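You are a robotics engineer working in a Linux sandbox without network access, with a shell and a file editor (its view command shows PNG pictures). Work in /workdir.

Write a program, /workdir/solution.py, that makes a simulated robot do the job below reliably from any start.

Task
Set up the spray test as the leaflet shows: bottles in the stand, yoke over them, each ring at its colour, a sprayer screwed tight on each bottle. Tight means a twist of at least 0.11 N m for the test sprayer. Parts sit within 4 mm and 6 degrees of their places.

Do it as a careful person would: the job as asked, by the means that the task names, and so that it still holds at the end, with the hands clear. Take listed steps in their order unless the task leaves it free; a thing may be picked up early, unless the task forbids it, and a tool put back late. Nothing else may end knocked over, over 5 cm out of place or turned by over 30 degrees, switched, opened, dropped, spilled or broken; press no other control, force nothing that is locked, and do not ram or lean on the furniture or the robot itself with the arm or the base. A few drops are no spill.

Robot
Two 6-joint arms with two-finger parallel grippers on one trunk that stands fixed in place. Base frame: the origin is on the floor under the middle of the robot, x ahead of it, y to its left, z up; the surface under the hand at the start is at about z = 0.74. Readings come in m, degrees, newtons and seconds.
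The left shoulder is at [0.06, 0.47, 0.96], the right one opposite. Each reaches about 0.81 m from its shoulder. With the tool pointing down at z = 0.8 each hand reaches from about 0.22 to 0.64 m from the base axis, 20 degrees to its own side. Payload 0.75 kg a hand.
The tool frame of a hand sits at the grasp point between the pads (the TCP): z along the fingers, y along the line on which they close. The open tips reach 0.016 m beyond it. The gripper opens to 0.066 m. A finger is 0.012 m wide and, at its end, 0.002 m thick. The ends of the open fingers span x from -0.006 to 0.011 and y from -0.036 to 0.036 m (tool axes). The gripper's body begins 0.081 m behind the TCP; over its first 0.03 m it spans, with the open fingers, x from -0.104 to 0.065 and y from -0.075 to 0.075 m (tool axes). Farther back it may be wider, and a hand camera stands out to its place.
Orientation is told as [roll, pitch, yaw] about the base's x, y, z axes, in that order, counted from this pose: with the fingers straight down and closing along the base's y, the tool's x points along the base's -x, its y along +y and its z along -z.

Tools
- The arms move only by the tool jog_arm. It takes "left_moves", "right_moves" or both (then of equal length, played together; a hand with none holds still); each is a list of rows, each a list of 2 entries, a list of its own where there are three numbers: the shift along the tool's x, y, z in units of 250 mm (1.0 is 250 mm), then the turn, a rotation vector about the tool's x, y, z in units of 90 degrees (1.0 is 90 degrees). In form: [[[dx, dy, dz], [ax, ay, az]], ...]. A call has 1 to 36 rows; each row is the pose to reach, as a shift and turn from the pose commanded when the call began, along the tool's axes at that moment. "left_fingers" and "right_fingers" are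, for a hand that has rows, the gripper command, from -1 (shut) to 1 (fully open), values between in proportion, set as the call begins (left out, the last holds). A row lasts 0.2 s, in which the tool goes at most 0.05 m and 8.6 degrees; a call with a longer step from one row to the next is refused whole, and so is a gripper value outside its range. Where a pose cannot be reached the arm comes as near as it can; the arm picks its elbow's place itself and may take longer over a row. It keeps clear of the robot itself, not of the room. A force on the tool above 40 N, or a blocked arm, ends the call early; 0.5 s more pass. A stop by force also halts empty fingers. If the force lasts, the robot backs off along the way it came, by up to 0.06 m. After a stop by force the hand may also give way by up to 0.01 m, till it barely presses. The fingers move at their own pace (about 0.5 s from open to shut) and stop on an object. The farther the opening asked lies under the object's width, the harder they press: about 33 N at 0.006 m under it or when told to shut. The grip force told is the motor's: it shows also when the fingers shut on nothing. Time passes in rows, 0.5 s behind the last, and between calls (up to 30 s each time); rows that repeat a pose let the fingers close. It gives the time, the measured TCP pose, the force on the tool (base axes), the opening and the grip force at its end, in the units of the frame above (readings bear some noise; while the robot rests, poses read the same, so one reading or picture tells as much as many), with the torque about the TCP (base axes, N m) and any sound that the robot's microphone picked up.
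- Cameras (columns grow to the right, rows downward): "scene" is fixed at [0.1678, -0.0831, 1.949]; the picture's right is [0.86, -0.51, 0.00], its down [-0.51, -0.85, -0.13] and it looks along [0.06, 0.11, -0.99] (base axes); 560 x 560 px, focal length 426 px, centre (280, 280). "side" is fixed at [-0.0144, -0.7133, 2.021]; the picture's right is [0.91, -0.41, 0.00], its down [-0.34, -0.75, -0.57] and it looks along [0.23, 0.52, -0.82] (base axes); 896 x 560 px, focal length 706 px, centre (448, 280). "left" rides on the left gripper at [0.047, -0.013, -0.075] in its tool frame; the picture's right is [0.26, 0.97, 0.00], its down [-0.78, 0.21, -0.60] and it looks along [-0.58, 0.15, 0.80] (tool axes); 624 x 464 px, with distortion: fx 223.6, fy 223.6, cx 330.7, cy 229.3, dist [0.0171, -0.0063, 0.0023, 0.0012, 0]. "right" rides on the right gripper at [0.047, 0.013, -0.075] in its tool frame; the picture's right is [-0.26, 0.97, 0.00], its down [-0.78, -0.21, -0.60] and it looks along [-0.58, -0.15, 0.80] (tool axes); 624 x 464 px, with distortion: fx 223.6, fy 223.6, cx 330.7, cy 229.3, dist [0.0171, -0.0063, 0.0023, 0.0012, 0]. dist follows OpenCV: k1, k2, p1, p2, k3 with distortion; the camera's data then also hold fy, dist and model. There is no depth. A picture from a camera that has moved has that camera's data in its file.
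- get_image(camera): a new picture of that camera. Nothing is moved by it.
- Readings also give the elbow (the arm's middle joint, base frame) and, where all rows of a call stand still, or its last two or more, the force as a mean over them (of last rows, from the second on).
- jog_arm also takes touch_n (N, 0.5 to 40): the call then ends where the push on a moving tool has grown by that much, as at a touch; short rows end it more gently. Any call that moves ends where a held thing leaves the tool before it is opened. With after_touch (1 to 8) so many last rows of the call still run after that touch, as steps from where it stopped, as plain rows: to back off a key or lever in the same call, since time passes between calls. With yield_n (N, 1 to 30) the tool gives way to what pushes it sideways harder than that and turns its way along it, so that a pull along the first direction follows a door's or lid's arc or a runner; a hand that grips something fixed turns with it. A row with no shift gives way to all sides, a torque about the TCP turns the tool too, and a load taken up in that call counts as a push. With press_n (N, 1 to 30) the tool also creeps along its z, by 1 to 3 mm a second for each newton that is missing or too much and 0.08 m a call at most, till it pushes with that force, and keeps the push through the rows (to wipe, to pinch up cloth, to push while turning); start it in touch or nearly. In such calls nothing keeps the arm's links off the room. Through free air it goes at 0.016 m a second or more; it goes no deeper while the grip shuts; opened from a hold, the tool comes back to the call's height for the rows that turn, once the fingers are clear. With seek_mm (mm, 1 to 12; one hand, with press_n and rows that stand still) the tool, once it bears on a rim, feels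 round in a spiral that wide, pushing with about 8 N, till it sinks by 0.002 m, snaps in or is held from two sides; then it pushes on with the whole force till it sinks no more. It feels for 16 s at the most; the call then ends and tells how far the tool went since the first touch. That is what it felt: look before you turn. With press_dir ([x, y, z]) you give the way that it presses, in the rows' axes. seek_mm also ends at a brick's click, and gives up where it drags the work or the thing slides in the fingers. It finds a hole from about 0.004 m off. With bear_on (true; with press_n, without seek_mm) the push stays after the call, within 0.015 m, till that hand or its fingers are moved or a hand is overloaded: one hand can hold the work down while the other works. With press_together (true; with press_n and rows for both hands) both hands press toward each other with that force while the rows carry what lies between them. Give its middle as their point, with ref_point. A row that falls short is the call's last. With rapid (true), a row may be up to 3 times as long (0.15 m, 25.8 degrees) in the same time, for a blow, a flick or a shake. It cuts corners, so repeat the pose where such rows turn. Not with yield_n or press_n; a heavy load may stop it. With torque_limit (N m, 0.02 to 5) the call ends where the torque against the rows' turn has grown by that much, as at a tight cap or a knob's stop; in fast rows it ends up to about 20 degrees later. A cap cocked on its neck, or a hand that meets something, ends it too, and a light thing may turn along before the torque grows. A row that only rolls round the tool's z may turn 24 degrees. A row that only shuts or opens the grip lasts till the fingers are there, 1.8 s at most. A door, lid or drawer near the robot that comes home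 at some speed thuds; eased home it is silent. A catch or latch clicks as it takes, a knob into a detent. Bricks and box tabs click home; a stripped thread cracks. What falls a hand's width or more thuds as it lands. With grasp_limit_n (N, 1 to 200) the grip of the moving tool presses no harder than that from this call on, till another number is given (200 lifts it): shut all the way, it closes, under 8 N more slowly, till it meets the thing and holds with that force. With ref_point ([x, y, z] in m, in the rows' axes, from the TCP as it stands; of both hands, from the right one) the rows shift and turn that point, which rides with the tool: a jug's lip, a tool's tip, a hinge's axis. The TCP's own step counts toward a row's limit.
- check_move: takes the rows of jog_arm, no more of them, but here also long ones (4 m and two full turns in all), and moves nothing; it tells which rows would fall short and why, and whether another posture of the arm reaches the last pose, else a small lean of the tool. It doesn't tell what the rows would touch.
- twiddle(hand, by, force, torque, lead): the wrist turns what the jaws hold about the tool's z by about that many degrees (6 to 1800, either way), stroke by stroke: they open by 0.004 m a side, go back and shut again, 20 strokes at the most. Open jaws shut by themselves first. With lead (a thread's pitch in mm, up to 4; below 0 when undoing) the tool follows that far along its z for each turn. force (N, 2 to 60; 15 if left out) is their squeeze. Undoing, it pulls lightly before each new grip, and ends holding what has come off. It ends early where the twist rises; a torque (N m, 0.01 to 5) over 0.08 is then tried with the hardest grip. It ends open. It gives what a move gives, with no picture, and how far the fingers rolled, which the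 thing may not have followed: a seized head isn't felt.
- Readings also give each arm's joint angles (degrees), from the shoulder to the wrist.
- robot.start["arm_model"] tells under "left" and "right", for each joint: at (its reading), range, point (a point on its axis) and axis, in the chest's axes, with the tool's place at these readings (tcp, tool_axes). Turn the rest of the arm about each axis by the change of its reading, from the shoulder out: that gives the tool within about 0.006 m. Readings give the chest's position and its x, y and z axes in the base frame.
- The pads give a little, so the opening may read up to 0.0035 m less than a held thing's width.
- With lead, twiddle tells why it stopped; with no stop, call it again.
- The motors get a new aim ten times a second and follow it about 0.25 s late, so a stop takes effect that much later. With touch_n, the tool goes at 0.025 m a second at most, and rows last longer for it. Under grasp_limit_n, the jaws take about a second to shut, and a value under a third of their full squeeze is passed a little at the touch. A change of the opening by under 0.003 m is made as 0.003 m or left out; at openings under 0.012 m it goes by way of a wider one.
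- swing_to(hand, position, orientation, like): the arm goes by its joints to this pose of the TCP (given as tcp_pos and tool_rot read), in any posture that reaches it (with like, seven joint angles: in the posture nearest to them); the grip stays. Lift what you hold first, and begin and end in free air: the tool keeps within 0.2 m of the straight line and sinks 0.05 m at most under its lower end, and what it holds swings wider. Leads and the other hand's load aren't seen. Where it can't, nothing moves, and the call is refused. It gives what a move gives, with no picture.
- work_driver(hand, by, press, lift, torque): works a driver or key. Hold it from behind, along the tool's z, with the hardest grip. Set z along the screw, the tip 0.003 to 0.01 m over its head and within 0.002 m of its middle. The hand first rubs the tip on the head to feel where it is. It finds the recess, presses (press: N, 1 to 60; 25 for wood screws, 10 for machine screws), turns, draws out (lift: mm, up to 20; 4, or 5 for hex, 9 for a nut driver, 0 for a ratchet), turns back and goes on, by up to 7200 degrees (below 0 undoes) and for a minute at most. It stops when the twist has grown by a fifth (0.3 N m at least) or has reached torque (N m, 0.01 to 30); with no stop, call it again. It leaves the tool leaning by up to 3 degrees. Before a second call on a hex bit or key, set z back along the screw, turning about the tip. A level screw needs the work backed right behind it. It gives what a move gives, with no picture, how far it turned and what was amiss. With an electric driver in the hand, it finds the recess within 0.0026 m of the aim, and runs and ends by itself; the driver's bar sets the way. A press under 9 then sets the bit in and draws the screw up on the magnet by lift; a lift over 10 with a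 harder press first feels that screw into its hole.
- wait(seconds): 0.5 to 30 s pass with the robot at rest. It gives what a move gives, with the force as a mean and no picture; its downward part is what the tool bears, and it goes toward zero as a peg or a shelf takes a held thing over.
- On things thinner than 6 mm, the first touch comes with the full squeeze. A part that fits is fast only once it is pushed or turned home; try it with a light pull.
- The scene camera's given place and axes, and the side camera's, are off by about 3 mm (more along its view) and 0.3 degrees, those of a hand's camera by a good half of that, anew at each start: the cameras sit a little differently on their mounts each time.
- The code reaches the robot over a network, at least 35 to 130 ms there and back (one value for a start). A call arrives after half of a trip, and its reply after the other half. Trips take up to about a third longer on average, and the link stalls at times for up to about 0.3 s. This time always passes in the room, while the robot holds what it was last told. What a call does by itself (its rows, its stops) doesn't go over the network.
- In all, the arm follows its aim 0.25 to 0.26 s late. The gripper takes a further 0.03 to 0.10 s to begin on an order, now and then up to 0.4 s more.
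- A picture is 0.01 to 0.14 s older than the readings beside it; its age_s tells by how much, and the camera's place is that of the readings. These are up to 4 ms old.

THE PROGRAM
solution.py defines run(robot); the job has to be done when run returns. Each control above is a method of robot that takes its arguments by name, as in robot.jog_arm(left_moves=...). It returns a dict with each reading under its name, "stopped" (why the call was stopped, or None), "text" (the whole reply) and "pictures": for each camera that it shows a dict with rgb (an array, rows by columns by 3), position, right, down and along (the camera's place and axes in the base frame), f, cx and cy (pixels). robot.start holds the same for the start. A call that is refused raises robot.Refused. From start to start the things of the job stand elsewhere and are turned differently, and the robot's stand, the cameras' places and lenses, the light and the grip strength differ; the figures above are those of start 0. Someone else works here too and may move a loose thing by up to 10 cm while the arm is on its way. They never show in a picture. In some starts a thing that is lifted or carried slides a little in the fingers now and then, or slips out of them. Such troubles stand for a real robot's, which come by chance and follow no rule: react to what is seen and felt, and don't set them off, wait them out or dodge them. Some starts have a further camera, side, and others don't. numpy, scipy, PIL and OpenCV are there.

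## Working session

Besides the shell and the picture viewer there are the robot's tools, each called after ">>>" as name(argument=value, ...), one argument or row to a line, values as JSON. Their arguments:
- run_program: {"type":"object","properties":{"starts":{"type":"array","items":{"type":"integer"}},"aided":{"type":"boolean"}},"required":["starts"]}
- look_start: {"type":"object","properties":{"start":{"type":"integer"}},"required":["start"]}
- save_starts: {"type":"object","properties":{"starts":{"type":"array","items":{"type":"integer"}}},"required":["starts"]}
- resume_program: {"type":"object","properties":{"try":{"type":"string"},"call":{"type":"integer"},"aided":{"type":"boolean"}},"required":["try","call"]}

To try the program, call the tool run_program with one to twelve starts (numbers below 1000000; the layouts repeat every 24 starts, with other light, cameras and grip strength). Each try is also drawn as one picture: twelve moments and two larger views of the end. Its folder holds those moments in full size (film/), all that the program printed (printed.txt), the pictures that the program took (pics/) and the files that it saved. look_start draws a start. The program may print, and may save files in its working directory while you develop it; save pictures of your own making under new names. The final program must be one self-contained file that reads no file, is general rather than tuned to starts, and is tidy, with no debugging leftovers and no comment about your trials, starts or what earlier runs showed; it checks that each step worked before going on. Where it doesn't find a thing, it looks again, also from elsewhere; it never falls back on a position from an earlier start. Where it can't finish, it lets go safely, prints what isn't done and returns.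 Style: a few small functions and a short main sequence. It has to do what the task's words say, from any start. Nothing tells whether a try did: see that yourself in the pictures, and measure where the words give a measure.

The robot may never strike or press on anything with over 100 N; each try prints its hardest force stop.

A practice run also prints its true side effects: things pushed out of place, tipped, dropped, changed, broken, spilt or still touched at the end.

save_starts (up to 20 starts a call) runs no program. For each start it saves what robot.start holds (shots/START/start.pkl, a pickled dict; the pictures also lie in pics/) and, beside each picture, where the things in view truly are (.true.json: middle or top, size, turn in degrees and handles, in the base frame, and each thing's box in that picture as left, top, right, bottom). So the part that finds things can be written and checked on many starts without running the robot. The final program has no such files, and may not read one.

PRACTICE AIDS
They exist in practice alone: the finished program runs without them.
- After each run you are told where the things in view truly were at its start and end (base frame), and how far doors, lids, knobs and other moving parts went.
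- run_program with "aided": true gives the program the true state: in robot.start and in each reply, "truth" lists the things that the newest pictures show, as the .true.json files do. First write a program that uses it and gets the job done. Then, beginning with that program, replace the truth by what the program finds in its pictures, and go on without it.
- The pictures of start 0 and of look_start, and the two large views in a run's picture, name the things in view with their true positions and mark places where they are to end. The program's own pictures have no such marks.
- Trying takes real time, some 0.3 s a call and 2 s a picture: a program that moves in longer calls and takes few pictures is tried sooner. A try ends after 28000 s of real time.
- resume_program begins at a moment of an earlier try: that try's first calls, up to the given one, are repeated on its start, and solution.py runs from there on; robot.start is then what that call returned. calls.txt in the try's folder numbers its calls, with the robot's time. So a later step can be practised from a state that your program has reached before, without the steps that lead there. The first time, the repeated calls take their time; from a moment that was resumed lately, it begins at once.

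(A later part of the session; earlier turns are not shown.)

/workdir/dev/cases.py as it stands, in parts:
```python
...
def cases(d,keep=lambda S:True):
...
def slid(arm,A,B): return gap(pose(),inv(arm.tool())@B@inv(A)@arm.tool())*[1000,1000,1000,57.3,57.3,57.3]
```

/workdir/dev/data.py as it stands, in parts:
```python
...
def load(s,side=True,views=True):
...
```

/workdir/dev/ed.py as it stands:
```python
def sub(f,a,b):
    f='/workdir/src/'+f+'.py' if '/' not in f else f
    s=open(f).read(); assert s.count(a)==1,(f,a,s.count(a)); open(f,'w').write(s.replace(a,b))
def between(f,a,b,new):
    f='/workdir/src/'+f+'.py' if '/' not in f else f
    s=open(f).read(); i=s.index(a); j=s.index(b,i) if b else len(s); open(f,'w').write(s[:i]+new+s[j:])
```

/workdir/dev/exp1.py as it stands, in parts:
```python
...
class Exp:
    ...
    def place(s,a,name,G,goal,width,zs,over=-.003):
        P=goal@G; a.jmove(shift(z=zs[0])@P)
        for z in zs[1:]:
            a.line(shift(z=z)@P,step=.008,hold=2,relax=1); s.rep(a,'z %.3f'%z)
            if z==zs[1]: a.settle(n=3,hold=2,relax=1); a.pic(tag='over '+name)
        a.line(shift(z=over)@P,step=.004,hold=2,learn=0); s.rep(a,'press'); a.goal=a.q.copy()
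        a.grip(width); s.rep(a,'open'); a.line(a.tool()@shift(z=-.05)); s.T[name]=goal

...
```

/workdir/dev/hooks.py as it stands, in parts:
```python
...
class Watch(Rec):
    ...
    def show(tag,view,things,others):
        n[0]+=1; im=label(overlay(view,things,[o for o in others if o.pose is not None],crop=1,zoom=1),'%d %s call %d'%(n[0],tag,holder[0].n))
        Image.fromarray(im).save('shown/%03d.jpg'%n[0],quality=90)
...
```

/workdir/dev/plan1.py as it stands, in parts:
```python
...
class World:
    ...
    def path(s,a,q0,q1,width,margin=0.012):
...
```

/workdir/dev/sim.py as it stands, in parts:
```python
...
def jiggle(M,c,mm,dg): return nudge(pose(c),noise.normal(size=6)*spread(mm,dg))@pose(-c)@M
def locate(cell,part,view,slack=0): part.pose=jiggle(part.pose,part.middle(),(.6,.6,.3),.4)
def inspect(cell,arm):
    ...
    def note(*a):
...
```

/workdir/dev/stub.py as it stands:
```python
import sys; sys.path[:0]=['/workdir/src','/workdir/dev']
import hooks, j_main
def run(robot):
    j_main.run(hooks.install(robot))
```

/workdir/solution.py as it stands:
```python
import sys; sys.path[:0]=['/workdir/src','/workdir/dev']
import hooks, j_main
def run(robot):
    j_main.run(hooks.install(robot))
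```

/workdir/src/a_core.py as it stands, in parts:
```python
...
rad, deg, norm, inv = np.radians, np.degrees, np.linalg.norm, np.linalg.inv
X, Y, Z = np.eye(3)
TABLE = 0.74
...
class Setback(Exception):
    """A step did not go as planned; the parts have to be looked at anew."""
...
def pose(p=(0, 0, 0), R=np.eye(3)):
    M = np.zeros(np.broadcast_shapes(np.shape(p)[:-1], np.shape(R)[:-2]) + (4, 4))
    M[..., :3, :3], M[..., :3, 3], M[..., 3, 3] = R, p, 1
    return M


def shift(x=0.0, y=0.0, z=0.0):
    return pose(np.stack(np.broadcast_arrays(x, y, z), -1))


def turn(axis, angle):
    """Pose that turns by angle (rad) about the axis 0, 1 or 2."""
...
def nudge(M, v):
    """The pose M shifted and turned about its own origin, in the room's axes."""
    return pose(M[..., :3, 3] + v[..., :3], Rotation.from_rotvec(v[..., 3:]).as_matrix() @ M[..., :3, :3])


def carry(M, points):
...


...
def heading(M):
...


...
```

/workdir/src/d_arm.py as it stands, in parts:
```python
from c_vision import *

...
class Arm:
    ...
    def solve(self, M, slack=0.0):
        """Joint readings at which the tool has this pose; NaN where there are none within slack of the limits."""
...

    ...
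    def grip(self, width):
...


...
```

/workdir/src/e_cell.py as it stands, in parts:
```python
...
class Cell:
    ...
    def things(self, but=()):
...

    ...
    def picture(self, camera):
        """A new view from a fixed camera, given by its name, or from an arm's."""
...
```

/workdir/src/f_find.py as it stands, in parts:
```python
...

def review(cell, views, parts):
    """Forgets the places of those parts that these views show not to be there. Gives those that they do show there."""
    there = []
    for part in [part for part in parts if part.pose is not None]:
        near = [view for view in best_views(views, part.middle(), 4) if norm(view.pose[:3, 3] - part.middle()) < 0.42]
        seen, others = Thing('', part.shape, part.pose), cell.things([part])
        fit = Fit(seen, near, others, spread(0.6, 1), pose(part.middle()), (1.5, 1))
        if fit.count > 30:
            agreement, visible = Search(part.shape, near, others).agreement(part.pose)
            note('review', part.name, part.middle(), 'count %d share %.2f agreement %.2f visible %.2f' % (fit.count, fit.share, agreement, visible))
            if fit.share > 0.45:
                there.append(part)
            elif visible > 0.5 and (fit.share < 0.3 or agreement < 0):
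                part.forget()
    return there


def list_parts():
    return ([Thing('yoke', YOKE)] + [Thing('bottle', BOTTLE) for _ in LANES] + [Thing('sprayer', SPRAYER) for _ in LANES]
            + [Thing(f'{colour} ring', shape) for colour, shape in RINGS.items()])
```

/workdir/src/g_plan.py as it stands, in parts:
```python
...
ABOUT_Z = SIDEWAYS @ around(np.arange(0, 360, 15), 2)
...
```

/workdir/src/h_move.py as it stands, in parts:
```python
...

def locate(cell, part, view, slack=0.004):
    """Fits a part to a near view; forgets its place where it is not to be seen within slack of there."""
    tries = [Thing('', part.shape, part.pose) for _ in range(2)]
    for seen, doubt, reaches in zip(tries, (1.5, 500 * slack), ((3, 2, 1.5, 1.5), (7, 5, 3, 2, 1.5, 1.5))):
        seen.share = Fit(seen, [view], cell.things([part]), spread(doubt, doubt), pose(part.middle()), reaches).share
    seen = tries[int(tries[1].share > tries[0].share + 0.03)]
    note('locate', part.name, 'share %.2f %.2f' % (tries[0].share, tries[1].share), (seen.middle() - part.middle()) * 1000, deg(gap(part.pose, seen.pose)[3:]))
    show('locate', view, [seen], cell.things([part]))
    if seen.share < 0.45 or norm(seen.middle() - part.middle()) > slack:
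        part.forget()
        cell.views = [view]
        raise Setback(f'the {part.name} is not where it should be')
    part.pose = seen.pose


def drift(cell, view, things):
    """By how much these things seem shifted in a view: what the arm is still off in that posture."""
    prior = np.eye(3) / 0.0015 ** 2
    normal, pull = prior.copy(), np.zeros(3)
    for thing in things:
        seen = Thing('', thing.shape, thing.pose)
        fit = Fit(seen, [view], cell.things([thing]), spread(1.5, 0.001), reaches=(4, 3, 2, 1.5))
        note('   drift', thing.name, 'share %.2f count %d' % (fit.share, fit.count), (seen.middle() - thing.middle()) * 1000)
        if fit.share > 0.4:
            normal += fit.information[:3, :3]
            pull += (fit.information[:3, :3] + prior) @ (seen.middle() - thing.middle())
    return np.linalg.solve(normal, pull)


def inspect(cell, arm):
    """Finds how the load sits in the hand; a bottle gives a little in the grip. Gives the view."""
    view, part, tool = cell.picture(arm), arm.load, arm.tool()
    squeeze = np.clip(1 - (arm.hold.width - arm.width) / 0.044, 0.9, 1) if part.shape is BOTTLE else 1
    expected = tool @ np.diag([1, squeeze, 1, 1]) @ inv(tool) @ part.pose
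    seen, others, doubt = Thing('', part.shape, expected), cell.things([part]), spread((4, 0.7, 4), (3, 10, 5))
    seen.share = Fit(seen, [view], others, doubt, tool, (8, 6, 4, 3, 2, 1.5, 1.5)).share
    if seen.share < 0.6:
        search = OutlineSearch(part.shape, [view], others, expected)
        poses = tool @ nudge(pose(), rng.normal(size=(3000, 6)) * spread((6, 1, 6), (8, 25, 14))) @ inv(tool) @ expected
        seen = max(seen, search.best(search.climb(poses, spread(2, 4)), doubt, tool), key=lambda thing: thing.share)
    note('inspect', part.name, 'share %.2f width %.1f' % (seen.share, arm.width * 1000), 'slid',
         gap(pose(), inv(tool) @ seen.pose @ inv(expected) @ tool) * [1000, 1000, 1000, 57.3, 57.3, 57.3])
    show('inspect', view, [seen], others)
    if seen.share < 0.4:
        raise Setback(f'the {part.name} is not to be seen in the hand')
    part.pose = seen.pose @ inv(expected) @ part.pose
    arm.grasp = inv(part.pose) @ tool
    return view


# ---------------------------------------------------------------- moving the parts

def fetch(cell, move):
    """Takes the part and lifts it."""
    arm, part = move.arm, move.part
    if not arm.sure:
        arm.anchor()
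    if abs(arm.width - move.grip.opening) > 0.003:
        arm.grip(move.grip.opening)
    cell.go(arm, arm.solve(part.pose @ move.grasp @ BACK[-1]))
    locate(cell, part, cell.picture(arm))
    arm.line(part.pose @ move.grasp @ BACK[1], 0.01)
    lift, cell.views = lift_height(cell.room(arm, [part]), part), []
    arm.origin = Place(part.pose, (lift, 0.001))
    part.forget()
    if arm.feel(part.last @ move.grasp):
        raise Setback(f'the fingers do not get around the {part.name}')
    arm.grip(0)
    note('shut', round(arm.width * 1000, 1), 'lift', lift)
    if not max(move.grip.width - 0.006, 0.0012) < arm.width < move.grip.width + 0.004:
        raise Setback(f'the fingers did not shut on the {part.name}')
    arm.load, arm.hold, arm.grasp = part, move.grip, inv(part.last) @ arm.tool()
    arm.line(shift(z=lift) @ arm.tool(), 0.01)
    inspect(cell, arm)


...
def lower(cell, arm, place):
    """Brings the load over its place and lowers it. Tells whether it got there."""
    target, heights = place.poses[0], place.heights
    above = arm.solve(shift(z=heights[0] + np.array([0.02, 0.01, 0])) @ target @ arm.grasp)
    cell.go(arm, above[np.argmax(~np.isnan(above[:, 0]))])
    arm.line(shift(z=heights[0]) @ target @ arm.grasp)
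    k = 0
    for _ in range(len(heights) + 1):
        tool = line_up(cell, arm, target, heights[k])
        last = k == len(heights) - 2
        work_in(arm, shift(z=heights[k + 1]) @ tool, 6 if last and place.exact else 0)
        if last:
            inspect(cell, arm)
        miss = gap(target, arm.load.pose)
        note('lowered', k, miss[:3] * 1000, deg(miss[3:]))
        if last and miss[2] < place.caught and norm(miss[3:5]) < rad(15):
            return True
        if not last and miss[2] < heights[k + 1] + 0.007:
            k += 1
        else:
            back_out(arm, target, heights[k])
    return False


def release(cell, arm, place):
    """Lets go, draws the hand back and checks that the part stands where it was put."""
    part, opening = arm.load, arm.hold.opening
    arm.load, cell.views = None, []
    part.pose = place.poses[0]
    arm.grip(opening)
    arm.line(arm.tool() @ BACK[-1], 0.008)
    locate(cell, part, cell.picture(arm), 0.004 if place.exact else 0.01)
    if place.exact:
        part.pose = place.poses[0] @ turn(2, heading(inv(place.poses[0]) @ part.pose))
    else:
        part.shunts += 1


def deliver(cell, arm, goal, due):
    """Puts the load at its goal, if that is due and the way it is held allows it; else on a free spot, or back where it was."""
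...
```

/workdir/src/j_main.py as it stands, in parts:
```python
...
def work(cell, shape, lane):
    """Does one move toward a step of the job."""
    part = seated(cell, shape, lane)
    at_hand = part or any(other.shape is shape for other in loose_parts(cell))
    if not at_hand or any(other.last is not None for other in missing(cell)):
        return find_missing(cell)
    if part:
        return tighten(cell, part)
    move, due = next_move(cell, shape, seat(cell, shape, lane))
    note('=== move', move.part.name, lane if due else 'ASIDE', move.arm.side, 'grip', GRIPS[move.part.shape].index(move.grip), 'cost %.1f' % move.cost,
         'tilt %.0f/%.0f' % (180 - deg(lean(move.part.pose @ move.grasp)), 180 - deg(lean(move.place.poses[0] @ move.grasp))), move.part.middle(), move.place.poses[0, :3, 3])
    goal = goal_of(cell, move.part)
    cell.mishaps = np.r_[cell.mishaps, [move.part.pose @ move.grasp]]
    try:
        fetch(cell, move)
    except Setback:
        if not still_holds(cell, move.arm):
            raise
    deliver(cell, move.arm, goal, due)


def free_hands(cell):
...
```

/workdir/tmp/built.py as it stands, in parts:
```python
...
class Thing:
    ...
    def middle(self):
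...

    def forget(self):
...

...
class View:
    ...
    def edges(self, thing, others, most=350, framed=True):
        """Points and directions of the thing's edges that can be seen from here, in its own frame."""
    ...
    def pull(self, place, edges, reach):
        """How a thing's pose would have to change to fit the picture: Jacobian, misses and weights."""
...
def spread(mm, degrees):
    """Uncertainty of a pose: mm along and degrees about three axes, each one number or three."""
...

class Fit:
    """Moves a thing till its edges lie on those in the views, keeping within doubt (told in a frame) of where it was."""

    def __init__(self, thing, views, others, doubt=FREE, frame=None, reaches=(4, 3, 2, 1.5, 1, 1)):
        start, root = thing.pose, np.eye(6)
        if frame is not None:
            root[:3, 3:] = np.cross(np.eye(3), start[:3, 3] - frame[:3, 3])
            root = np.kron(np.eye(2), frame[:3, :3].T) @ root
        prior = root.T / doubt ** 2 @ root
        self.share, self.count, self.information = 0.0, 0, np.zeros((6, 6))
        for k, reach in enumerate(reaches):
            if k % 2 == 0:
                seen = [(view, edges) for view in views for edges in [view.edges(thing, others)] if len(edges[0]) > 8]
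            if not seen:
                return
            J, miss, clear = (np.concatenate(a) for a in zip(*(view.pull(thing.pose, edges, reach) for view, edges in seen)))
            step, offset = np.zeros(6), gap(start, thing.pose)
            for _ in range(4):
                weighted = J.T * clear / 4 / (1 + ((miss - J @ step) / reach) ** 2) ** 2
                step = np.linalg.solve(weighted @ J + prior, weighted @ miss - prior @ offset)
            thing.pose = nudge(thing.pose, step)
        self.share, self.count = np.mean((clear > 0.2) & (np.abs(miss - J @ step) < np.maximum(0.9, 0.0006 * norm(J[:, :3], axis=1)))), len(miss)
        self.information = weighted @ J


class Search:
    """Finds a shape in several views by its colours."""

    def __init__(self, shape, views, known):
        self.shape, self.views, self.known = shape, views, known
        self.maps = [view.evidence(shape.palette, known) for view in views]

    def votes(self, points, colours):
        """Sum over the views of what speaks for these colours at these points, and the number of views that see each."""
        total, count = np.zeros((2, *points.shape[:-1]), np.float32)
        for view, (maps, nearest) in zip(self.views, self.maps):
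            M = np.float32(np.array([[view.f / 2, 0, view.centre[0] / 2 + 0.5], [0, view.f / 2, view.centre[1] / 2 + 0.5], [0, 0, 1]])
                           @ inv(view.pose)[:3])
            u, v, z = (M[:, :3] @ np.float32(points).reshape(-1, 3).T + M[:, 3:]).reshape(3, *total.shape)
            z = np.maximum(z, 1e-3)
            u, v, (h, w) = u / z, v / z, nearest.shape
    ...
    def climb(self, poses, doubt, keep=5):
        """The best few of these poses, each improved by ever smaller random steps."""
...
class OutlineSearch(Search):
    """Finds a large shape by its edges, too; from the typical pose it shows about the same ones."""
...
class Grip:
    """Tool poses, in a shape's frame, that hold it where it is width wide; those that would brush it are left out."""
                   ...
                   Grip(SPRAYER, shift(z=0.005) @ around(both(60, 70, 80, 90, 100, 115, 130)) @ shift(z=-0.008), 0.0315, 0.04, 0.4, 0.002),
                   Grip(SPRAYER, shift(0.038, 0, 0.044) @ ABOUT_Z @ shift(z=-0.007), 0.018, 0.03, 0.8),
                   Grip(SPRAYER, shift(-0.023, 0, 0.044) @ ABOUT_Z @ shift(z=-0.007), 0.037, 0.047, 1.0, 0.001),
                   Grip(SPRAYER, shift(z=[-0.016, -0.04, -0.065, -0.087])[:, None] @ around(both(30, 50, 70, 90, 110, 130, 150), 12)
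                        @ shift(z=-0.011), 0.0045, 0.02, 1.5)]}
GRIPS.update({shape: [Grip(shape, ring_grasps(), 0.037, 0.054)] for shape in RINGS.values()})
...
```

```bash
cd /workdir; cat > tmp/e1.py <<'E'
from ed import *
between('c_vision','class Fit:','class Search:','''class Fit:
    """Moves a thing till its edges lie on those in the views, keeping within doubt (told in a frame) of where it was.
    It may begin from another pose than that."""

    def __init__(self, thing, views, others, doubt=FREE, frame=None, reaches=(4, 3, 2, 1.5, 1, 1), begin=None):
        start, root = thing.pose, np.eye(6)
        if frame is not None:
            root[:3, 3:] = np.cross(np.eye(3), start[:3, 3] - frame[:3, 3])
            root = np.kron(np.eye(2), frame[:3, :3].T) @ root
        prior = root.T / doubt ** 2 @ root
        thing.pose = self.pose = start if begin is None else begin
        self.share, self.count, self.merit, self.information = 0.0, 0, 0.0, np.zeros((6, 6))
        for k, reach in enumerate(reaches):
            if k % 2 == 0:
                seen = [(view, edges) for view in views for edges in [view.edges(thing, others)] if len(edges[0]) > 8]
            if not seen:
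                return
            J, miss, clear = (np.concatenate(a) for a in zip(*(view.pull(thing.pose, edges, reach) for view, edges in seen)))
            step, offset = np.zeros(6), gap(start, thing.pose)
            for _ in range(4):
                weighted = J.T * clear / 4 / (1 + ((miss - J @ step) / reach) ** 2) ** 2
                step = np.linalg.solve(weighted @ J + prior, weighted @ miss - prior @ offset)
            thing.pose = self.pose = nudge(thing.pose, step)
        found = (clear > 0.2) & (np.abs(miss - J @ step) < np.maximum(0.9, 0.0006 * norm(J[:, :3], axis=1)))
        self.share, self.count, self.information = found.mean(), len(found), weighted @ J
        self.merit = found.sum() / (len(found) + 20) - 0.004 * (offset + step) @ prior @ (offset + step)


def scattered(place, doubt, frame, n):
    """Random poses within doubt (told in a frame) of a place."""
    return frame @ nudge(pose(), rng.normal(size=(n, 6)) * doubt) @ inv(frame) @ place


def likeliest(shape, place, view, others, doubt, frame):
    """The best fit of a shape to one view within doubt of a place. Unless the first one is plain, many more are tried."""
    best = Fit(Thing('', shape, place), [view], others, doubt, frame, (5, 4, 3, 2, 1.5, 1.5))
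    for k, begin in enumerate(scattered(place, doubt, frame, 50)):
        if best.count < 70 or best.share > (0.82 if k < 20 else 0.68):
            break
        fit = Fit(Thing('', shape, place), [view], others, doubt, frame, (12, 8, 6, 4, 3, 2, 1.5, 1.5), begin)
        best = fit if fit.merit > best.merit + 0.01 else best
    return best


''')
between('h_move','def locate(','def drift(','''def locate(cell, part, view, doubt, slack=0.004):
    """Fits a part to a near view; forgets its place where it is not to be seen within slack of there."""
    fit = likeliest(part.shape, part.pose, view, cell.things([part]), doubt, pose(part.middle()))
    moved = carry(fit.pose, part.shape.middle) - part.middle()
    note('locate', part.name, 'share %.2f count %d' % (fit.share, fit.count), moved * 1000, deg(gap(part.pose, fit.pose)[3:]))
    show('locate', view, [Thing('', part.shape, fit.pose)], cell.things([part]))
    if fit.share < 0.48 or norm(moved) > slack:
        part.forget()
        cell.views = [view]
        raise Setback(f'the {part.name} is not where it should be')
    part.pose = fit.pose


''')
between('h_move','def inspect(','# ---------------------------------------------------------------- moving the parts','''def inspect(cell, arm):
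    """Finds how the load sits in the hand, unless the fingers hide it; a bottle gives a little in the grip. Gives the view."""
    view, part, tool = cell.picture(arm), arm.load, arm.tool()
    squeeze = np.clip(1 - (arm.hold.width - arm.width) / 0.044, 0.9, 1) if part.shape is BOTTLE else 1
    expected, others = tool @ np.diag([1, squeeze, 1, 1]) @ inv(tool) @ part.pose, cell.things([part])
    doubt = spread((3.5, 1, 3.5), (4, 9, 6))
    fit = likeliest(part.shape, expected, view, others, doubt, tool)
    if fit.count >= 70 and fit.share < 0.62:
        search = OutlineSearch(part.shape, [view], others, expected)
        starts = search.climb(scattered(expected, 2.5 * doubt, tool, 3000), spread(2, 4))
        fit = max([fit, *(likeliest(part.shape, M, view, others, doubt, tool) for M in starts)], key=lambda fit: fit.merit)
    note('inspect', part.name, 'share %.2f count %d width %.1f' % (fit.share, fit.count, arm.width * 1000), 'slid',
         gap(pose(), inv(tool) @ fit.pose @ inv(expected) @ tool) * [1000, 1000, 1000, 57.3, 57.3, 57.3])
    show('inspect', view, [Thing('', part.shape, fit.pose)], others)
    if fit.share > (0.45 if fit.count >= 70 else 0.8):
        part.pose = fit.pose @ inv(expected) @ part.pose
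        arm.grasp = inv(part.pose) @ tool
    elif fit.count >= 70:
        raise Setback(f'the {part.name} is not to be seen in the hand')
    return view


''')
sub('h_move','locate(cell, part, cell.picture(arm))','locate(cell, part, cell.picture(arm), spread(2, 2.5))')
sub('h_move','''    locate(cell, part, cell.picture(arm), 0.004 if place.exact else 0.01)
    if place.exact:
        part.pose = place.poses[0] @ turn(2, heading(inv(place.poses[0]) @ part.pose))
    else:
        part.shunts += 1
''','''    if place.exact:
        locate(cell, part, cell.picture(arm), spread(1.5, (2, 2, 10)))
        part.pose = place.poses[0] @ turn(2, heading(inv(place.poses[0]) @ part.pose))
    else:
        part.shunts += 1
        locate(cell, part, cell.picture(arm), spread((4, 4, 1), (2, 2, 6)), 0.01)
''')
sub('h_move',"6 if last and place.exact else 0","(last and place.exact) * (3 if arm.load.shape in (SPRAYER, YOKE) else 1)")
sub('h_move',"range(len(heights) + 1)","range(len(heights) + 2)")
sub('g_plan',"Grip(SPRAYER, shift(0.038, 0, 0.044) @ ABOUT_Z @ shift(z=-0.007), 0.018, 0.03, 0.8)","Grip(SPRAYER, shift(0.04, 0, 0.044) @ ABOUT_Z @ shift(-0.0025, 0, -0.007), 0.018, 0.028, 1.4)")
sub('g_plan',"0.037, 0.047, 1.0, 0.001)","0.037, 0.047, 2.0, 0.001)")
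sub('g_plan',"0.0045, 0.02, 1.5)","0.0045, 0.02, 2.2)")
sub('j_main',"""    deliver(cell, move.arm, goal, due)
""","""    deliver(cell, move.arm, goal, due)
    cell.mishaps = np.r_[cell.mishaps, move.place.poses @ move.grasp]
""")
between('f_find','def review(','def list_parts','')
sub('a_core','X, Y, Z = np.eye(3)','X, Z = np.eye(3)[::2]')
E
PYTHONPATH=dev python tmp/e1.py; grep -n "\bY\b" src/*.py dev/*.py | head; sed -i 's/def locate(cell,part,view,slack=0)/def locate(cell,part,view,*a)/' dev/sim.py
cat > tmp/c7.py <<'E'
import sys; sys.path[:0]=['/workdir/dev']
from cases import *
import h_move
np.set_printoptions(precision=1,suppress=True,linewidth=200)
for run in sys.argv[1:]:
  for S,cell,arm,part in cases(run,lambda S:S['kind']=='inspect'):
    out=[]; builtins.note=lambda *a:out.append(' '.join(map(str,a))); t0=time.time(); E=part.pose
    try: inspect(cell,arm)
    except Setback as e: out.append(str(e))
    d=slid(arm,S['after'],part.pose) if S['after'] is not None else np.zeros(6)
    if np.abs(d[:3]).max()>1 or np.abs(d[3:]).max()>2 or len(out)>1 or float(out[0].split('share ')[1][:4])<0.7: print(run[-2:],S['n'],'g',S['grip'],'%.1fs'%(time.time()-t0),*out,'vs old',d)
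E
export OMP_NUM_THREADS=1 OPENBLAS_NUM_THREADS=1
(python tmp/c7.py 027_start26 027_start42 > tmp/a.txt &  python tmp/c7.py 027_start38 027_start44 > tmp/b.txt; wait); cat tmp/a.txt tmp/b.txt | sed 's/ \+/ /g;s/inspect //'
```

```text
dev/geo.py:14:    X,Y=np.meshgrid(xs,ys,indexing='ij')
dev/geo.py:15:    uv=project(p,np.stack([X,Y,np.full_like(X,z)],-1)).astype(np.float32)-0.5
dev/old_core.py:10:X, Y, Z = np.eye(3)
26 145 g 0 0.0s bottle share 0.83 count 120 width 23.6 slid [ 0.5 -0.2 -1.2 0.2 0.1 -1.3] vs old [ 0.6 -0.6 0.1 2.4 2.2 -0.4]
26 150 g 0 0.0s bottle share 0.88 count 121 width 23.5 slid [ 1.3 -0.6 0.2 2.1 2.2 0.4] vs old [ 0.7 -0.6 -0.2 2.3 2. 0.9]
26 165 g 0 0.3s bottle share 0.96 count 153 width 23.6 slid [-2.8 -0.4 -1.2 1.8 20.9 0.6] vs old [-1.2 0. -0.3 3.6 13.8 -2.7]
26 328 g 0 0.3s sprayer share 0.79 count 169 width 26.4 slid [ 0.9 -0.2 -1.2 -1.1 1.2 1.1] vs old [ 0.3 0.5 -1.5 -1.2 1.6 -0.1]
26 479 g 1 0.3s sprayer share 0.81 count 233 width 31.4 slid [-1.8 -0.2 -2. 6.1 2.9 -8.1] vs old [ 0.1 1.6 0.8 16.4 -1.4 8.9]
26 483 g 1 0.3s sprayer share 0.70 count 205 width 31.4 slid [-0.7 -0.6 1.1 -1.9 -0.4 -1.7] vs old [-0. -0.4 0. -2.7 0.9 -1.4]
26 490 g 1 0.7s sprayer share 0.66 count 143 width 31.3 slid [ 1.2 0. -1.4 2. 1.9 1.3] vs old [ 1.7 -0.8 -3.4 -8.1 3.4 -4.5]
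26 569 g 2 0.1s sprayer share 0.83 count 214 width 17.2 slid [ 4.9 -1.1 1.2 -1.1 1.3 -1.1] vs old [ 5.6 0.5 -5.5 3.9 -5.9 -1.4]
26 573 g 2 0.3s sprayer share 0.80 count 214 width 17.0 slid [ 6. 0.1 -4.9 3.9 -5.4 -1.4] vs old [ 5.9 1.2 -6.5 3.9 -7. -2.2]
26 578 g 2 0.1s sprayer share 0.84 count 213 width 17.0 slid [ 6.7 0.9 -6. 4. -6.8 -2.2] vs old [ 6.5 1.6 -7.2 3.7 -8.1 -2.8]
26 583 g 2 0.6s sprayer share 0.84 count 209 width 17.0 slid [ 6.9 1.3 -6.7 4. -7.8 -3. ] vs old [ 5.9 1.8 -6.6 3.8 -7.5 -3.1]
26 588 g 2 0.2s sprayer share 0.84 count 214 width 17.0 slid [ 6.5 1.4 -6.6 3.7 -7.7 -3.1] vs old [ 6.1 2.1 -7.2 3.7 -8.4 -3.5]
26 595 g 2 0.2s sprayer share 0.86 count 214 width 17.0 slid [ 6.7 2.1 -6.7 3.8 -8.2 -3.7] vs old [ 5.4 2.2 -6.6 3.7 -7.7 -3.6]
26 600 g 2 0.1s sprayer share 0.83 count 214 width 17.0 slid [ 5.9 2. -6.2 3.7 -7.6 -3.7] vs old [ 5.7 2.9 -7.9 3.7 -9.6 -4.4]
26 606 g 2 0.3s sprayer share 0.80 count 214 width 17.0 slid [ 6.6 2.1 -7.9 3.1 -9.7 -4.9] vs old [ 6.1 2.6 -8.1 3.1 -9.7 -4.1]
26 612 g 2 0.1s sprayer share 0.84 count 213 width 17.2 slid [ 6.4 2.6 -7.9 3.1 -9.6 -4.6] vs old [ 6.4 3.9 -11. 1.4 -13.8 -6. ]
26 622 g 2 0.1s sprayer share 0.83 count 214 width 17.0 slid [ 6.1 3.8 -11. 1.6 -14.1 -5.5] vs old [ 6.1 3.9 -11.4 1.2 -14.2 -5.9]
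26 626 g 2 0.3s sprayer share 0.79 count 212 width 17.0 slid [ 5.7 3.6 -10.8 1.3 -13.6 -5.8] vs old [ 1.8 0.8 -2.5 9.1 10.6 5.8]
26 628 g 2 0.3s sprayer share 0.81 count 215 width 17.0 slid [ 2.2 0.3 -3.2 9. 9.4 5.7] vs old [ 2.2 0.8 -3.9 8.2 9.1 5.8]
26 632 g 2 0.1s sprayer share 0.84 count 214 width 17.0 slid [ 2.1 0.6 -4. 8.2 9.3 5.9] vs old [ 1.3 0.4 -2. 7. 5.7 3.4]
26 657 g 1 0.3s sprayer share 0.69 count 137 width 30.8 slid [-0.7 -0.3 0.8 0.8 -1.3 0.3] vs old [-0.1 -0.1 0.1 0.1 -0.2 -0. ]
42 267 g 4 0.0s sprayer share 0.60 count 10 width 2.9 slid [ 0.3 0.2 0.6 -0.6 -0.1 0.3] vs old [ -9.1 -0.6 -0. 28.5 -11. -0.8]
42 273 g 4 0.0s sprayer share 0.56 count 27 width 2.9 slid [ 2.8 0.6 2.6 -1.5 5.5 -4.3] vs old [-2. -0.6 -3.4 0.9 -8.7 4.4]
42 277 g 4 0.0s sprayer share 0.42 count 33 width 2.9 slid [-0.3 -0.2 -0.3 0.7 -0.6 -1.6] vs old [-3.9 6.3 4.7 7.4 2. 6.6]
42 326 g 4 0.0s sprayer share 0.00 count 0 width 2.6 slid [-0. -0. 0. -0. 0. -0.] vs old [ -9.8 -2.5 1.5 -10.3 12.9 17.8]
42 331 g 4 0.0s sprayer share 0.44 count 18 width 2.9 slid [ 2.2 0.1 0.7 -0.8 0.3 -0.1] vs old [-0.8 -0.1 -0.2 0.7 0.3 0.8]
42 335 g 4 0.0s sprayer share 0.61 count 18 width 2.6 slid [ 0.2 0.3 -0.2 -1.7 -0. -0.7] vs old [-0.2 -0.2 0.6 1.6 0.1 0.8]
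42 470 g 2 0.4s sprayer share 0.69 count 284 width 17.0 slid [-0.4 -0.1 0.6 0.5 0. 0. ] vs old [-0.1 0. 0.1 -0. 0.1 -0. ]
38 234 g 0 0.3s blue ring share 0.73 count 135 width 35.5 slid [-3.2 0.2 0.4 -0.7 14.4 -0.3] vs old [-1.5 0.3 0.1 -0.6 9.5 0.6]
38 312 g 1 0.3s sprayer share 0.81 count 244 width 30.7 slid [-2.5 0.1 -2.4 5. 2.9 -9.7] vs old [ 0.2 -0.2 -0.6 -3.7 1.1 -2. ]
38 351 g 1 0.3s sprayer share 0.81 count 221 width 30.7 slid [-1.9 0.5 -1.8 2.5 3.2 -7.6] vs old [ 0.7 -0.1 -1.3 -2.1 1.9 -0.9]
38 362 g 1 0.3s sprayer share 0.69 count 154 width 30.4 slid [ 0. 0. -0.1 0.7 -0.7 0.7] vs old [-0. 0. 0. 0.1 -0. 0.1]
38 365 g 1 0.8s sprayer share 0.63 count 128 width 30.4 slid [-1. -0.3 1. 0.4 -1. 0.2] vs old [-0.1 -0. 0.1 0. -0.1 -0. ]
38 478 g 1 0.3s sprayer share 0.75 count 213 width 30.7 slid [-2.3 1. -0.5 3.8 1.1 -8. ] vs old [ 0.7 1.2 -0.8 5.3 -0.3 3.1]
38 482 g 1 0.3s sprayer share 0.72 count 202 width 30.4 slid [-1.7 0.7 0.1 2.9 -1.5 6. ] vs old [ 0.2 -0.7 -0.5 -3.6 0.7 -2.4]
38 489 g 1 0.6s sprayer share 0.68 count 133 width 30.4 slid [ 0.1 -0.2 -0.7 0.1 0.4 0.5] vs old [-0. -0. 0. -0.1 -0.1 -0.1]
38 494 g 1 0.7s sprayer share 0.67 count 126 width 30.4 slid [ 0.5 -0.2 -0.3 -0. 0.1 0.3] vs old [-0. -0. 0.1 -0. -0.1 -0.1]
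38 626 g 4 0.0s sprayer share 0.00 count 0 width 2.6 slid [-1.1 -0.5 -1.4 1.6 -3.4 -0.4] vs old [ -1.6 -5.6 -6.2 -12. 56.7 -34.8]
38 627 g 4 0.0s sprayer share 0.45 count 11 width 2.6 slid [ 0.1 -0. 0. 0.1 0.1 0.1] vs old [ -2.3 3.3 -17.9 5.8 29.3 26.9]
38 632 g 4 0.0s sprayer share 0.00 count 0 width 2.9 slid [-1.9 -0.2 -0.7 0.9 -5.7 3.3] vs old [ 0. 0. 0. 0. 0. -0.]
38 636 g 4 0.0s sprayer share 0.00 count 0 width 2.9 slid [-2.5 0.1 -0.9 -0.7 -6.6 3.1] vs old [ 0. 0. 0. -0. -0. 0.]
38 639 g 4 0.0s sprayer share 0.00 count 0 width 2.9 slid [-2.1 -0. -0.8 -0.3 -6.2 3.4] vs old [ 0. 0. 0. 0. -0. 0.]
44 513 g 1 0.0s sprayer share 0.85 count 237 width 30.9 slid [-2.7 1.4 -1.6 1. 2.2 -9.8] vs old [ 0.4 0.8 -0.3 5.8 -0.2 3.3]
44 518 g 1 0.3s sprayer share 0.76 count 235 width 30.9 slid [ 1.1 0.7 -0.3 4.3 0.2 2.6] vs old [-0. 0.2 0.1 2.3 -0.4 1.3]
```

```bash
cd /workdir
export OMP_NUM_THREADS=1 OPENBLAS_NUM_THREADS=1
(timeout 560 python dev/sim.py $(seq 0 2 23) > tmp/a.txt 2>&1 &  timeout 560 python dev/sim.py $(seq 1 2 23) > tmp/b.txt 2>&1; wait); cat tmp/a.txt tmp/b.txt | cut -c1-330
```

```text
0 ok 22s calls 399  Bl:1.0 Bl:0.7 Bl:0.7 Bl:0.7 Yl:0.7 br:3.5 !Sl4:7.7~ !Sl2:6.8~ rr:1.8 gr:2.0 yr:1.7 Sl1:2.4@l0 Sr:2.4@l16 Sl1:2.8@l0 Sr1:5.3~ Sr1:2.8@l8
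2 ok 21s calls 396  Bl:1.0 Bl:0.7 Bl:0.8 Bl:1.0 Yl:0.8 !Sr1:5.9~ br:2.8 rr:4.0 gr:1.9 yr:1.9 Sr:2.0@l0 Sr1:2.8@r16 Sr1:5.2~ Sr1:4.8@l0 Sr1:6.1~ Sr1:2.9@r0
4 ok 22s calls 398  Bl:1.0 Bl:0.7 Bl:0.8 Bl:0.7 Yl:0.7 bl:4.0 rl:1.8 gr:2.2 !Sl4:8.0~ yr:1.7 Sl1:2.6@l8 Sr2:4.5@l24 Sr4:8.7~ Sr1:3.0@l0 Sr4:22.6~ Sr1:2.9@l16
6 ok 10s calls 351  Br:1.1 Bl:1.0 Bl:1.1 Bl:0.8 Yl:1.1 br:1.9 rr:1.7 gr:1.8 yr:1.6 Sr:2.5@l16 Sr2:3.9@r16 Sr2:5.4@l0 Sr2:3.6@r0
8 ok 44s calls 412  !rr:4.0~ Br:0.9 Bl:0.9 Bl:1.1 Bl:0.7 Yl:0.9 br:2.0 rr:1.6 gr:1.8 yr:1.4 Sr4:9.0~ Sr1:8.4~ Sr1:9.5~ Sr2:4.7@l24 Sr1:3.7@r16 Sr2:5.1@l8 Sr2:3.6@r0
10 ok 17s calls 371  Bl:1.0 Bl:0.7 Bl:0.8 Bl:0.8 Yl:0.7 br:3.5 rr:1.8 gr:2.0 yr:1.7 Sr1:6.6~ Sl1:3.4@l0 Sr:3.2@l24 Sr:3.9@l0 Sr2:3.4@l8
12 ok 15s calls 362  Br:1.2 Bl:0.9 Bl:1.1 Bl:0.8 Yl:0.9 br:1.9 rr:1.5 gr:1.8 yr:1.5 Sr:2.5@r32 Sr1:2.9@r8 Sr1:5.6~ Sr1:3.0@l8 Sr1:3.8@r0
14 ok 17s calls 378  Bl:1.1 Bl:0.8 Bl:0.8 Bl:0.8 Yl:0.7 !Sr4:10.4~ br:3.8 rr:1.7 gr:1.9 yr:2.1 Sr1:4.3@l0 Sr1:3.1@r16 Sr1:4.3@l0 Sr3:7.5~ Sr1:2.9@r0
16 ok 19s calls 367  Br:2.0 Bl:1.2 Bl:1.4 Bl:1.0 Yl:1.2 br:1.9 rr:1.5 gr:1.7 yr:1.4 Sr:2.5@r32 Sr2:4.6@r16 Sr1:5.8~ Sr1:2.9@r16 Sr3:5.7@r0
18 ok 24s calls 444  Bl:1.2 Bl:0.9 Bl:0.9 Bl:0.7 Yl:0.9 br:4.6~ bl:1.6 rr:2.8 !Sr4:11.2~ gr:2.5 !Sl4:8.2~ yr:1.9 Sl1:2.7@l24 Sr:3.9@r48@l32@r48@r40 Sl1:2.8@l0 Sr1:3.0@l24
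20 ok 33s calls 416  Bl:2.2 !Sr2:10.1~ Bl:1.2 Bl:1.3 Bl:1.0 Yl:1.3 br:2.1 rr:2.0 gr:1.9 yr:1.6 Sr1:8.2~ Sr2:8.9~ Sl1:2.8@r40@l32 Sr:2.3@r32 Sr1:3.0@l16 Sr2:3.4@r8
22 ok 27s calls 434  Bl:1.2 Bl:1.0 Bl:1.0 Bl:0.7 Yl:0.9 !Sr1:8.7~ br:5.4~ bl:1.5 rr:2.2 gr:2.5 yr:1.8 Sl2:3.2@l24 Sr1:3.1@r48@l32 Sr4:7.9~ Sr1:3.0@l0 Sr4:8.6~ Sr1:2.8@l24
1 ok 11s calls 352  Br:1.1 Bl:1.0 Bl:1.1 Bl:0.8 Yl:0.9 br:1.9 rr:1.5 gr:1.9 yr:1.5 Sr:3.5@l16 Sr:2.6@r16 Sr1:4.6@l0 Sr2:3.3@r0
3 ok 22s calls 370  Br:1.1 Bl:0.9 Bl:1.0 !Sr1:6.7~ Bl:0.7 Yl:0.9 br:2.1 rr:1.6 gr:1.8 yr:1.6 Sr:2.6@l16 Sr1:2.8@r16 Sr2:4.3@l0 Sr1:3.0@r0
5 ok 19s calls 404  !Sr2:6.8~ Br:0.9 Br:1.1 Bl:3.2 Bl:1.3 Yl:2.2 br:1.9 rr:1.6 gr:1.5 !Sr1:6.7~ yr:1.4 Sr:2.4@r32 Sr1:2.9@r16 Sl1:2.8@r16 Sr2:6.9~ Sr1:2.7@r0
7 ok 15s calls 371  Bl:1.3 Bl:1.0 Bl:1.0 Bl:0.8 Yl:1.0 br:2.3 rr:1.8 gr:2.1 yr:2.0 Sr:4.7@l24 Sr1:3.3@r32 Sr1:5.1@l0 Sr1:7.6~ Sr1:3.0@r16
9 ok 17s calls 378  Bl:1.2 Bl:0.7 Bl:0.9 Bl:0.7 Yl:0.7 br:2.1 rr:2.0 gr:2.0 yr:1.7 Sr:4.4@l8 Sr1:4.1@r24 Sr1:5.6~ Sr1:3.0@l0 Sr4:7.9~ Sr1:3.0@r8
11 ok 14s calls 386  Bl:0.8 Bl:0.7 Bl:0.7 Bl:0.7 Yl:0.8 br:4.6~ bl:1.7 rl:1.5 gr:2.7 yr:1.8 Sl2:5.0@l0 Sr1:3.4@l16 Sr:3.5@l0 Sr1:5.3~ Sr2:3.3@l0
13 ok 16s calls 367  Br:1.0 Bl:0.7 Bl:0.9 Bl:0.8 Yl:0.8 br:2.1 rr:1.7 gr:2.2 yr:1.5 Sr:3.8@l8 Sr3:4.2@r24 Sr1:5.7~ Sr1:2.8@l0 Sr2:3.4@r8
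15 ok 15s calls 365  Bl:1.0 Bl:0.7 Bl:0.8 Bl:0.8 Yl:0.7 br:2.6 rr:1.9 gr:2.0 yr:1.6 Sr:4.8@l0 Sr1:3.3@l24 Sr4:7.9~ Sr1:3.0@l0 Sr2:4.0@l8
17 ok 23s calls 419  Bl:1.0 Bl:0.7 Bl:0.7 Bl:0.7 !Sr4:21.9~ Yl:0.7 !Sl4:7.7~ br:4.4~ bl:1.6 rl:1.5 gr:4.3~ gl:1.6 yr:1.8 Sl1:2.7@l8 Sr1:3.0@l24 Sr:3.4@l0 Sr2:3.5@l0
19 ok 21s calls 381  Bl:1.0 Bl:0.7 Bl:0.8 Bl:0.8 Yl:0.7 br:2.0 rr:1.6 gr:1.9 yr:1.4 Sr:4.8@l8 Sr1:5.7~ Sr1:3.0@r24 Sr1:6.6~ Sr1:2.9@l0 Sr1:6.1@r8
21 ok 29s calls 433  Bl:0.7 Bl:0.7 Bl:0.8 Bl:0.8 Yl:0.7 br:19.2~ !rl:4.4~ br:7.3~ bl:1.6 rl:1.5 !Sr1:19.7~ gr:2.1 yr:1.8 Sr:5.3@l0 Sr2:4.6@l0 Sr1:5.0@l0 Sr1:6.5~ Sr1:3.0@l0
23 ok 20s calls 380  Br:0.6 Br:1.0 Bl:1.3 Bl:1.0 Yl:1.2 br:1.9 rr:1.5 gr:1.7 yr:2.2 Sr1:7.8~ Sr1:4.3@l32 Sr1:2.7@r16 Sr2:4.2@r16 Sr4:7.8~ Sr1:2.9@r0
```

```bash
cd /workdir; cp dev/stub.py solution.py
```

```text
(no output)
```

>>> run_program(
  starts=[28,41,45,46],
)

```text
start 28: the program ran to its end; ended at 1321 s after 636 calls; force stops 0; side effects: none; picture: runs/028_start28/film.png
truly, at the start (base frame, m): neck yoke middle [0.502, 0.365, 0.76], turned -90.0 degrees; square test bottle middle [0.394, 0.558, 0.797], turned -140.0 degrees; blue lane ring middle [0.345, -0.171, 0.745], turned -68.0 degrees; square test bottle middle [0.35, 0.459, 0.797], turned -59.0 degrees; red lane ring middle [0.293, -0.061, 0.745], turned -162.0 degrees; square test bottle middle [0.334, 0.34, 0.797], turned -114.0 degrees; green lane ring middle [0.35, -0.442, 0.745], turned -97.0 degrees; square test bottle middle [0.313, 0.257, 0.797], turned -68.0 degrees; yellow lane ring middle [0.282, -0.247, 0.745], turned -74.0 degrees; test sprayer middle [0.531, -0.068, 0.761], turned -85.0 degrees; test sprayer middle [0.292, -0.212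, 0.769], turned -11.0 degrees; test sprayer middle [0.472, -0.256, 0.769], turned 33.0 degrees; test sprayer middle [0.361, -0.349, 0.757], turned 76.0 degrees
truly, at the end (base frame, m): neck yoke middle [0.441, 0.08, 0.853], turned -90.0 degrees; square test bottle middle [0.386, 0.134, 0.807], turned 178.0 degrees; blue lane ring middle [0.495, 0.134, 0.844], turned 35.0 degrees; square test bottle middle [0.386, 0.026, 0.807], turned -92.0 degrees; red lane ring middle [0.495, 0.026, 0.844], turned -157.0 degrees; square test bottle middle [0.494, 0.026, 0.807], turned -92.0 degrees; green lane ring middle [0.387, 0.134, 0.844], turned -140.0 degrees; square test bottle middle [0.494, 0.134, 0.807], turned -92.0 degrees; yellow lane ring middle [0.387, 0.026, 0.844], turned 81.0 degrees; test sprayer middle [0.389, 0.032, 0.837], turned 149.0 degrees; test sprayer middle [0.491, 0.127, 0.837], turned -24.0 degrees; test sprayer middle [0.393, 0.134, 0.837], turned 91.0 degrees; test sprayer middle [0.496, 0.033, 0.837], turned 164.0 degrees
The spray test is set up.

start 41: the program ran to its end; ended at 1852 s after 821 calls; force stops 0; side effects: none; picture: runs/028_start41/film.png
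truly, at the start (base frame, m): neck yoke middle [0.48, 0.43, 0.76], turned -84.0 degrees; square test bottle middle [0.488, 0.61, 0.797], turned -48.0 degrees; blue lane ring middle [0.347, -0.196, 0.745], turned -177.0 degrees; square test bottle middle [0.338, 0.492, 0.797], turned 65.0 degrees; red lane ring middle [0.3, 0.017, 0.745], turned 23.0 degrees; square test bottle middle [0.328, 0.405, 0.797], turned -94.0 degrees; green lane ring middle [0.321, -0.314, 0.745], turned 152.0 degrees; square test bottle middle [0.312, 0.321, 0.797], turned -160.0 degrees; yellow lane ring middle [0.327, -0.122, 0.745], turned -75.0 degrees; test sprayer middle [0.459, -0.002, 0.812], turned 117.0 degrees; test sprayer middle [0.463, -0.147, 0.837], turned -90.0 degrees; test sprayer middle [0.341, -0.201, 0.769], turned -33.0 degrees; test sprayer middle [0.494, -0.239, 0.765], turned -32.0 degrees; leaflet middle [0.706, 0.189, 0.873], turned -84.0 degrees
truly, at the end (base frame, m): neck yoke middle [0.44, 0.13, 0.853], turned -90.0 degrees; square test bottle middle [0.494, 0.076, 0.807], turned -3.0 degrees; blue lane ring middle [0.494, 0.184, 0.844], turned -84.0 degrees; square test bottle middle [0.386, 0.076, 0.807], turned -2.0 degrees; red lane ring middle [0.493, 0.077, 0.844], turned 20.0 degrees; square test bottle middle [0.386, 0.184, 0.807], turned -93.0 degrees; green lane ring middle [0.386, 0.184, 0.844], turned -126.0 degrees; square test bottle middle [0.494, 0.184, 0.807], turned 178.0 degrees; yellow lane ring middle [0.386, 0.076, 0.844], turned 57.0 degrees; test sprayer middle [0.38, 0.072, 0.837], turned -62.0 degrees; test sprayer middle [0.491, 0.082, 0.837], turned -151.0 degrees; test sprayer middle [0.49, 0.178, 0.837], turned -32.0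 degrees; test sprayer middle [0.388, 0.191, 0.837], turned 164.0 degrees
Setback: the fingers did not shut on the sprayer
Setback: not to be seen: sprayer
Setback: the left arm cannot go straight there
Setback: no clear way for the left arm
Setback: no clear way for the left arm
Setback: the sprayer is not where it should be
The spray test is set up.

start 45: the program ran to its end; ended at 1564 s after 723 calls; force stops 0; side effects: none; picture: runs/028_start45/film.png
truly, at the start (base frame, m): neck yoke middle [0.411, 0.435, 0.76], turned -95.0 degrees; square test bottle middle [0.242, 0.614, 0.797], turned 165.0 degrees; blue lane ring middle [0.209, -0.228, 0.745], turned 118.0 degrees; square test bottle middle [0.242, 0.502, 0.797], turned -94.0 degrees; red lane ring middle [0.253, -0.063, 0.745], turned -126.0 degrees; square test bottle middle [0.245, 0.364, 0.797], turned 93.0 degrees; green lane ring middle [0.456, -0.346, 0.745], turned 28.0 degrees; square test bottle middle [0.222, 0.283, 0.797], turned 35.0 degrees; yellow lane ring middle [0.24, -0.146, 0.745], turned 150.0 degrees; test sprayer middle [0.455, -0.071, 0.755], turned -174.0 degrees; test sprayer middle [0.363, -0.147, 0.837], turned -90.0 degrees; test sprayer middle [0.469, -0.19, 0.758], turned -90.0 degrees; test sprayer middle [0.387, -0.303, 0.757], turned 117.0 degrees; leaflet middle [0.619, 0.13, 0.873], turned -90.0 degrees
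truly, at the end (base frame, m): neck yoke middle [0.341, 0.13, 0.853], turned -90.0 degrees; square test bottle middle [0.286, 0.076, 0.807], turned 88.0 degrees; blue lane ring middle [0.395, 0.184, 0.844], turned -88.0 degrees; square test bottle middle [0.286, 0.184, 0.807], turned 178.0 degrees; red lane ring middle [0.395, 0.076, 0.844], turned -57.0 degrees; green lane ring middle [0.287, 0.184, 0.844], turned -36.0 degrees; square test bottle middle [0.394, 0.184, 0.807], turned -2.0 degrees; yellow lane ring middle [0.287, 0.076, 0.844], turned 65.0 degrees; test sprayer middle [0.292, 0.187, 0.837], turned 115.0 degrees; test sprayer middle [0.388, 0.08, 0.837], turned -122.0 degrees; test sprayer middle [0.393, 0.177, 0.837], turned -9.0 degrees; test sprayer middle [0.285, 0.083, 0.837], turned -174.0 degrees
Setback: the sprayer is not where it should be
The spray test is set up.

start 46: the program ran to its end; ended at 1481 s after 678 calls; force stops 0; side effects: none; picture: runs/028_start46/film.png
truly, at the start (base frame, m): neck yoke middle [0.542, 0.404, 0.76], turned -88.0 degrees; square test bottle middle [0.426, 0.602, 0.797], turned 85.0 degrees; blue lane ring middle [0.456, -0.296, 0.745], turned -3.0 degrees; square test bottle middle [0.378, 0.452, 0.797], turned 36.0 degrees; red lane ring middle [0.336, -0.142, 0.745], turned -3.0 degrees; square test bottle middle [0.365, 0.351, 0.797], turned -78.0 degrees; green lane ring middle [0.351, -0.331, 0.745], turned 159.0 degrees; square test bottle middle [0.383, 0.257, 0.797], turned -116.0 degrees; yellow lane ring middle [0.39, -0.187, 0.745], turned -90.0 degrees; test sprayer middle [0.43, -0.085, 0.766], turned -14.0 degrees; test sprayer middle [0.455, -0.145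, 0.755], turned 179.0 degrees; test sprayer middle [0.613, -0.231, 0.757], turned 99.0 degrees; test sprayer middle [0.461, -0.316, 0.767], turned 144.0 degrees
truly, at the end (base frame, m): neck yoke middle [0.491, 0.08, 0.853], turned -90.0 degrees; square test bottle middle [0.544, 0.134, 0.807], turned -2.0 degrees; blue lane ring middle [0.544, 0.134, 0.844], turned 39.0 degrees; square test bottle middle [0.436, 0.134, 0.807], turned -2.0 degrees; red lane ring middle [0.544, 0.026, 0.844], turned -67.0 degrees; square test bottle middle [0.436, 0.026, 0.807], turned -2.0 degrees; green lane ring middle [0.436, 0.134, 0.844], turned -54.0 degrees; square test bottle middle [0.544, 0.026, 0.807], turned 88.0 degrees; yellow lane ring middle [0.437, 0.026, 0.844], turned 42.0 degrees; test sprayer middle [0.546, 0.019, 0.837], turned 15.0 degrees; test sprayer middle [0.438, 0.141, 0.837], turned 164.0 degrees; test sprayer middle [0.439, 0.033, 0.837], turned 157.0 degrees; test sprayer middle [0.542, 0.127, 0.837], turned -20.0 degrees
Setback: the sprayer is not where it should be
Setback: the right arm was stopped: stopped in row 5 (right hand): the held thing left the tool; the commanded pose is now the measured one
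The spray test is set up.
```

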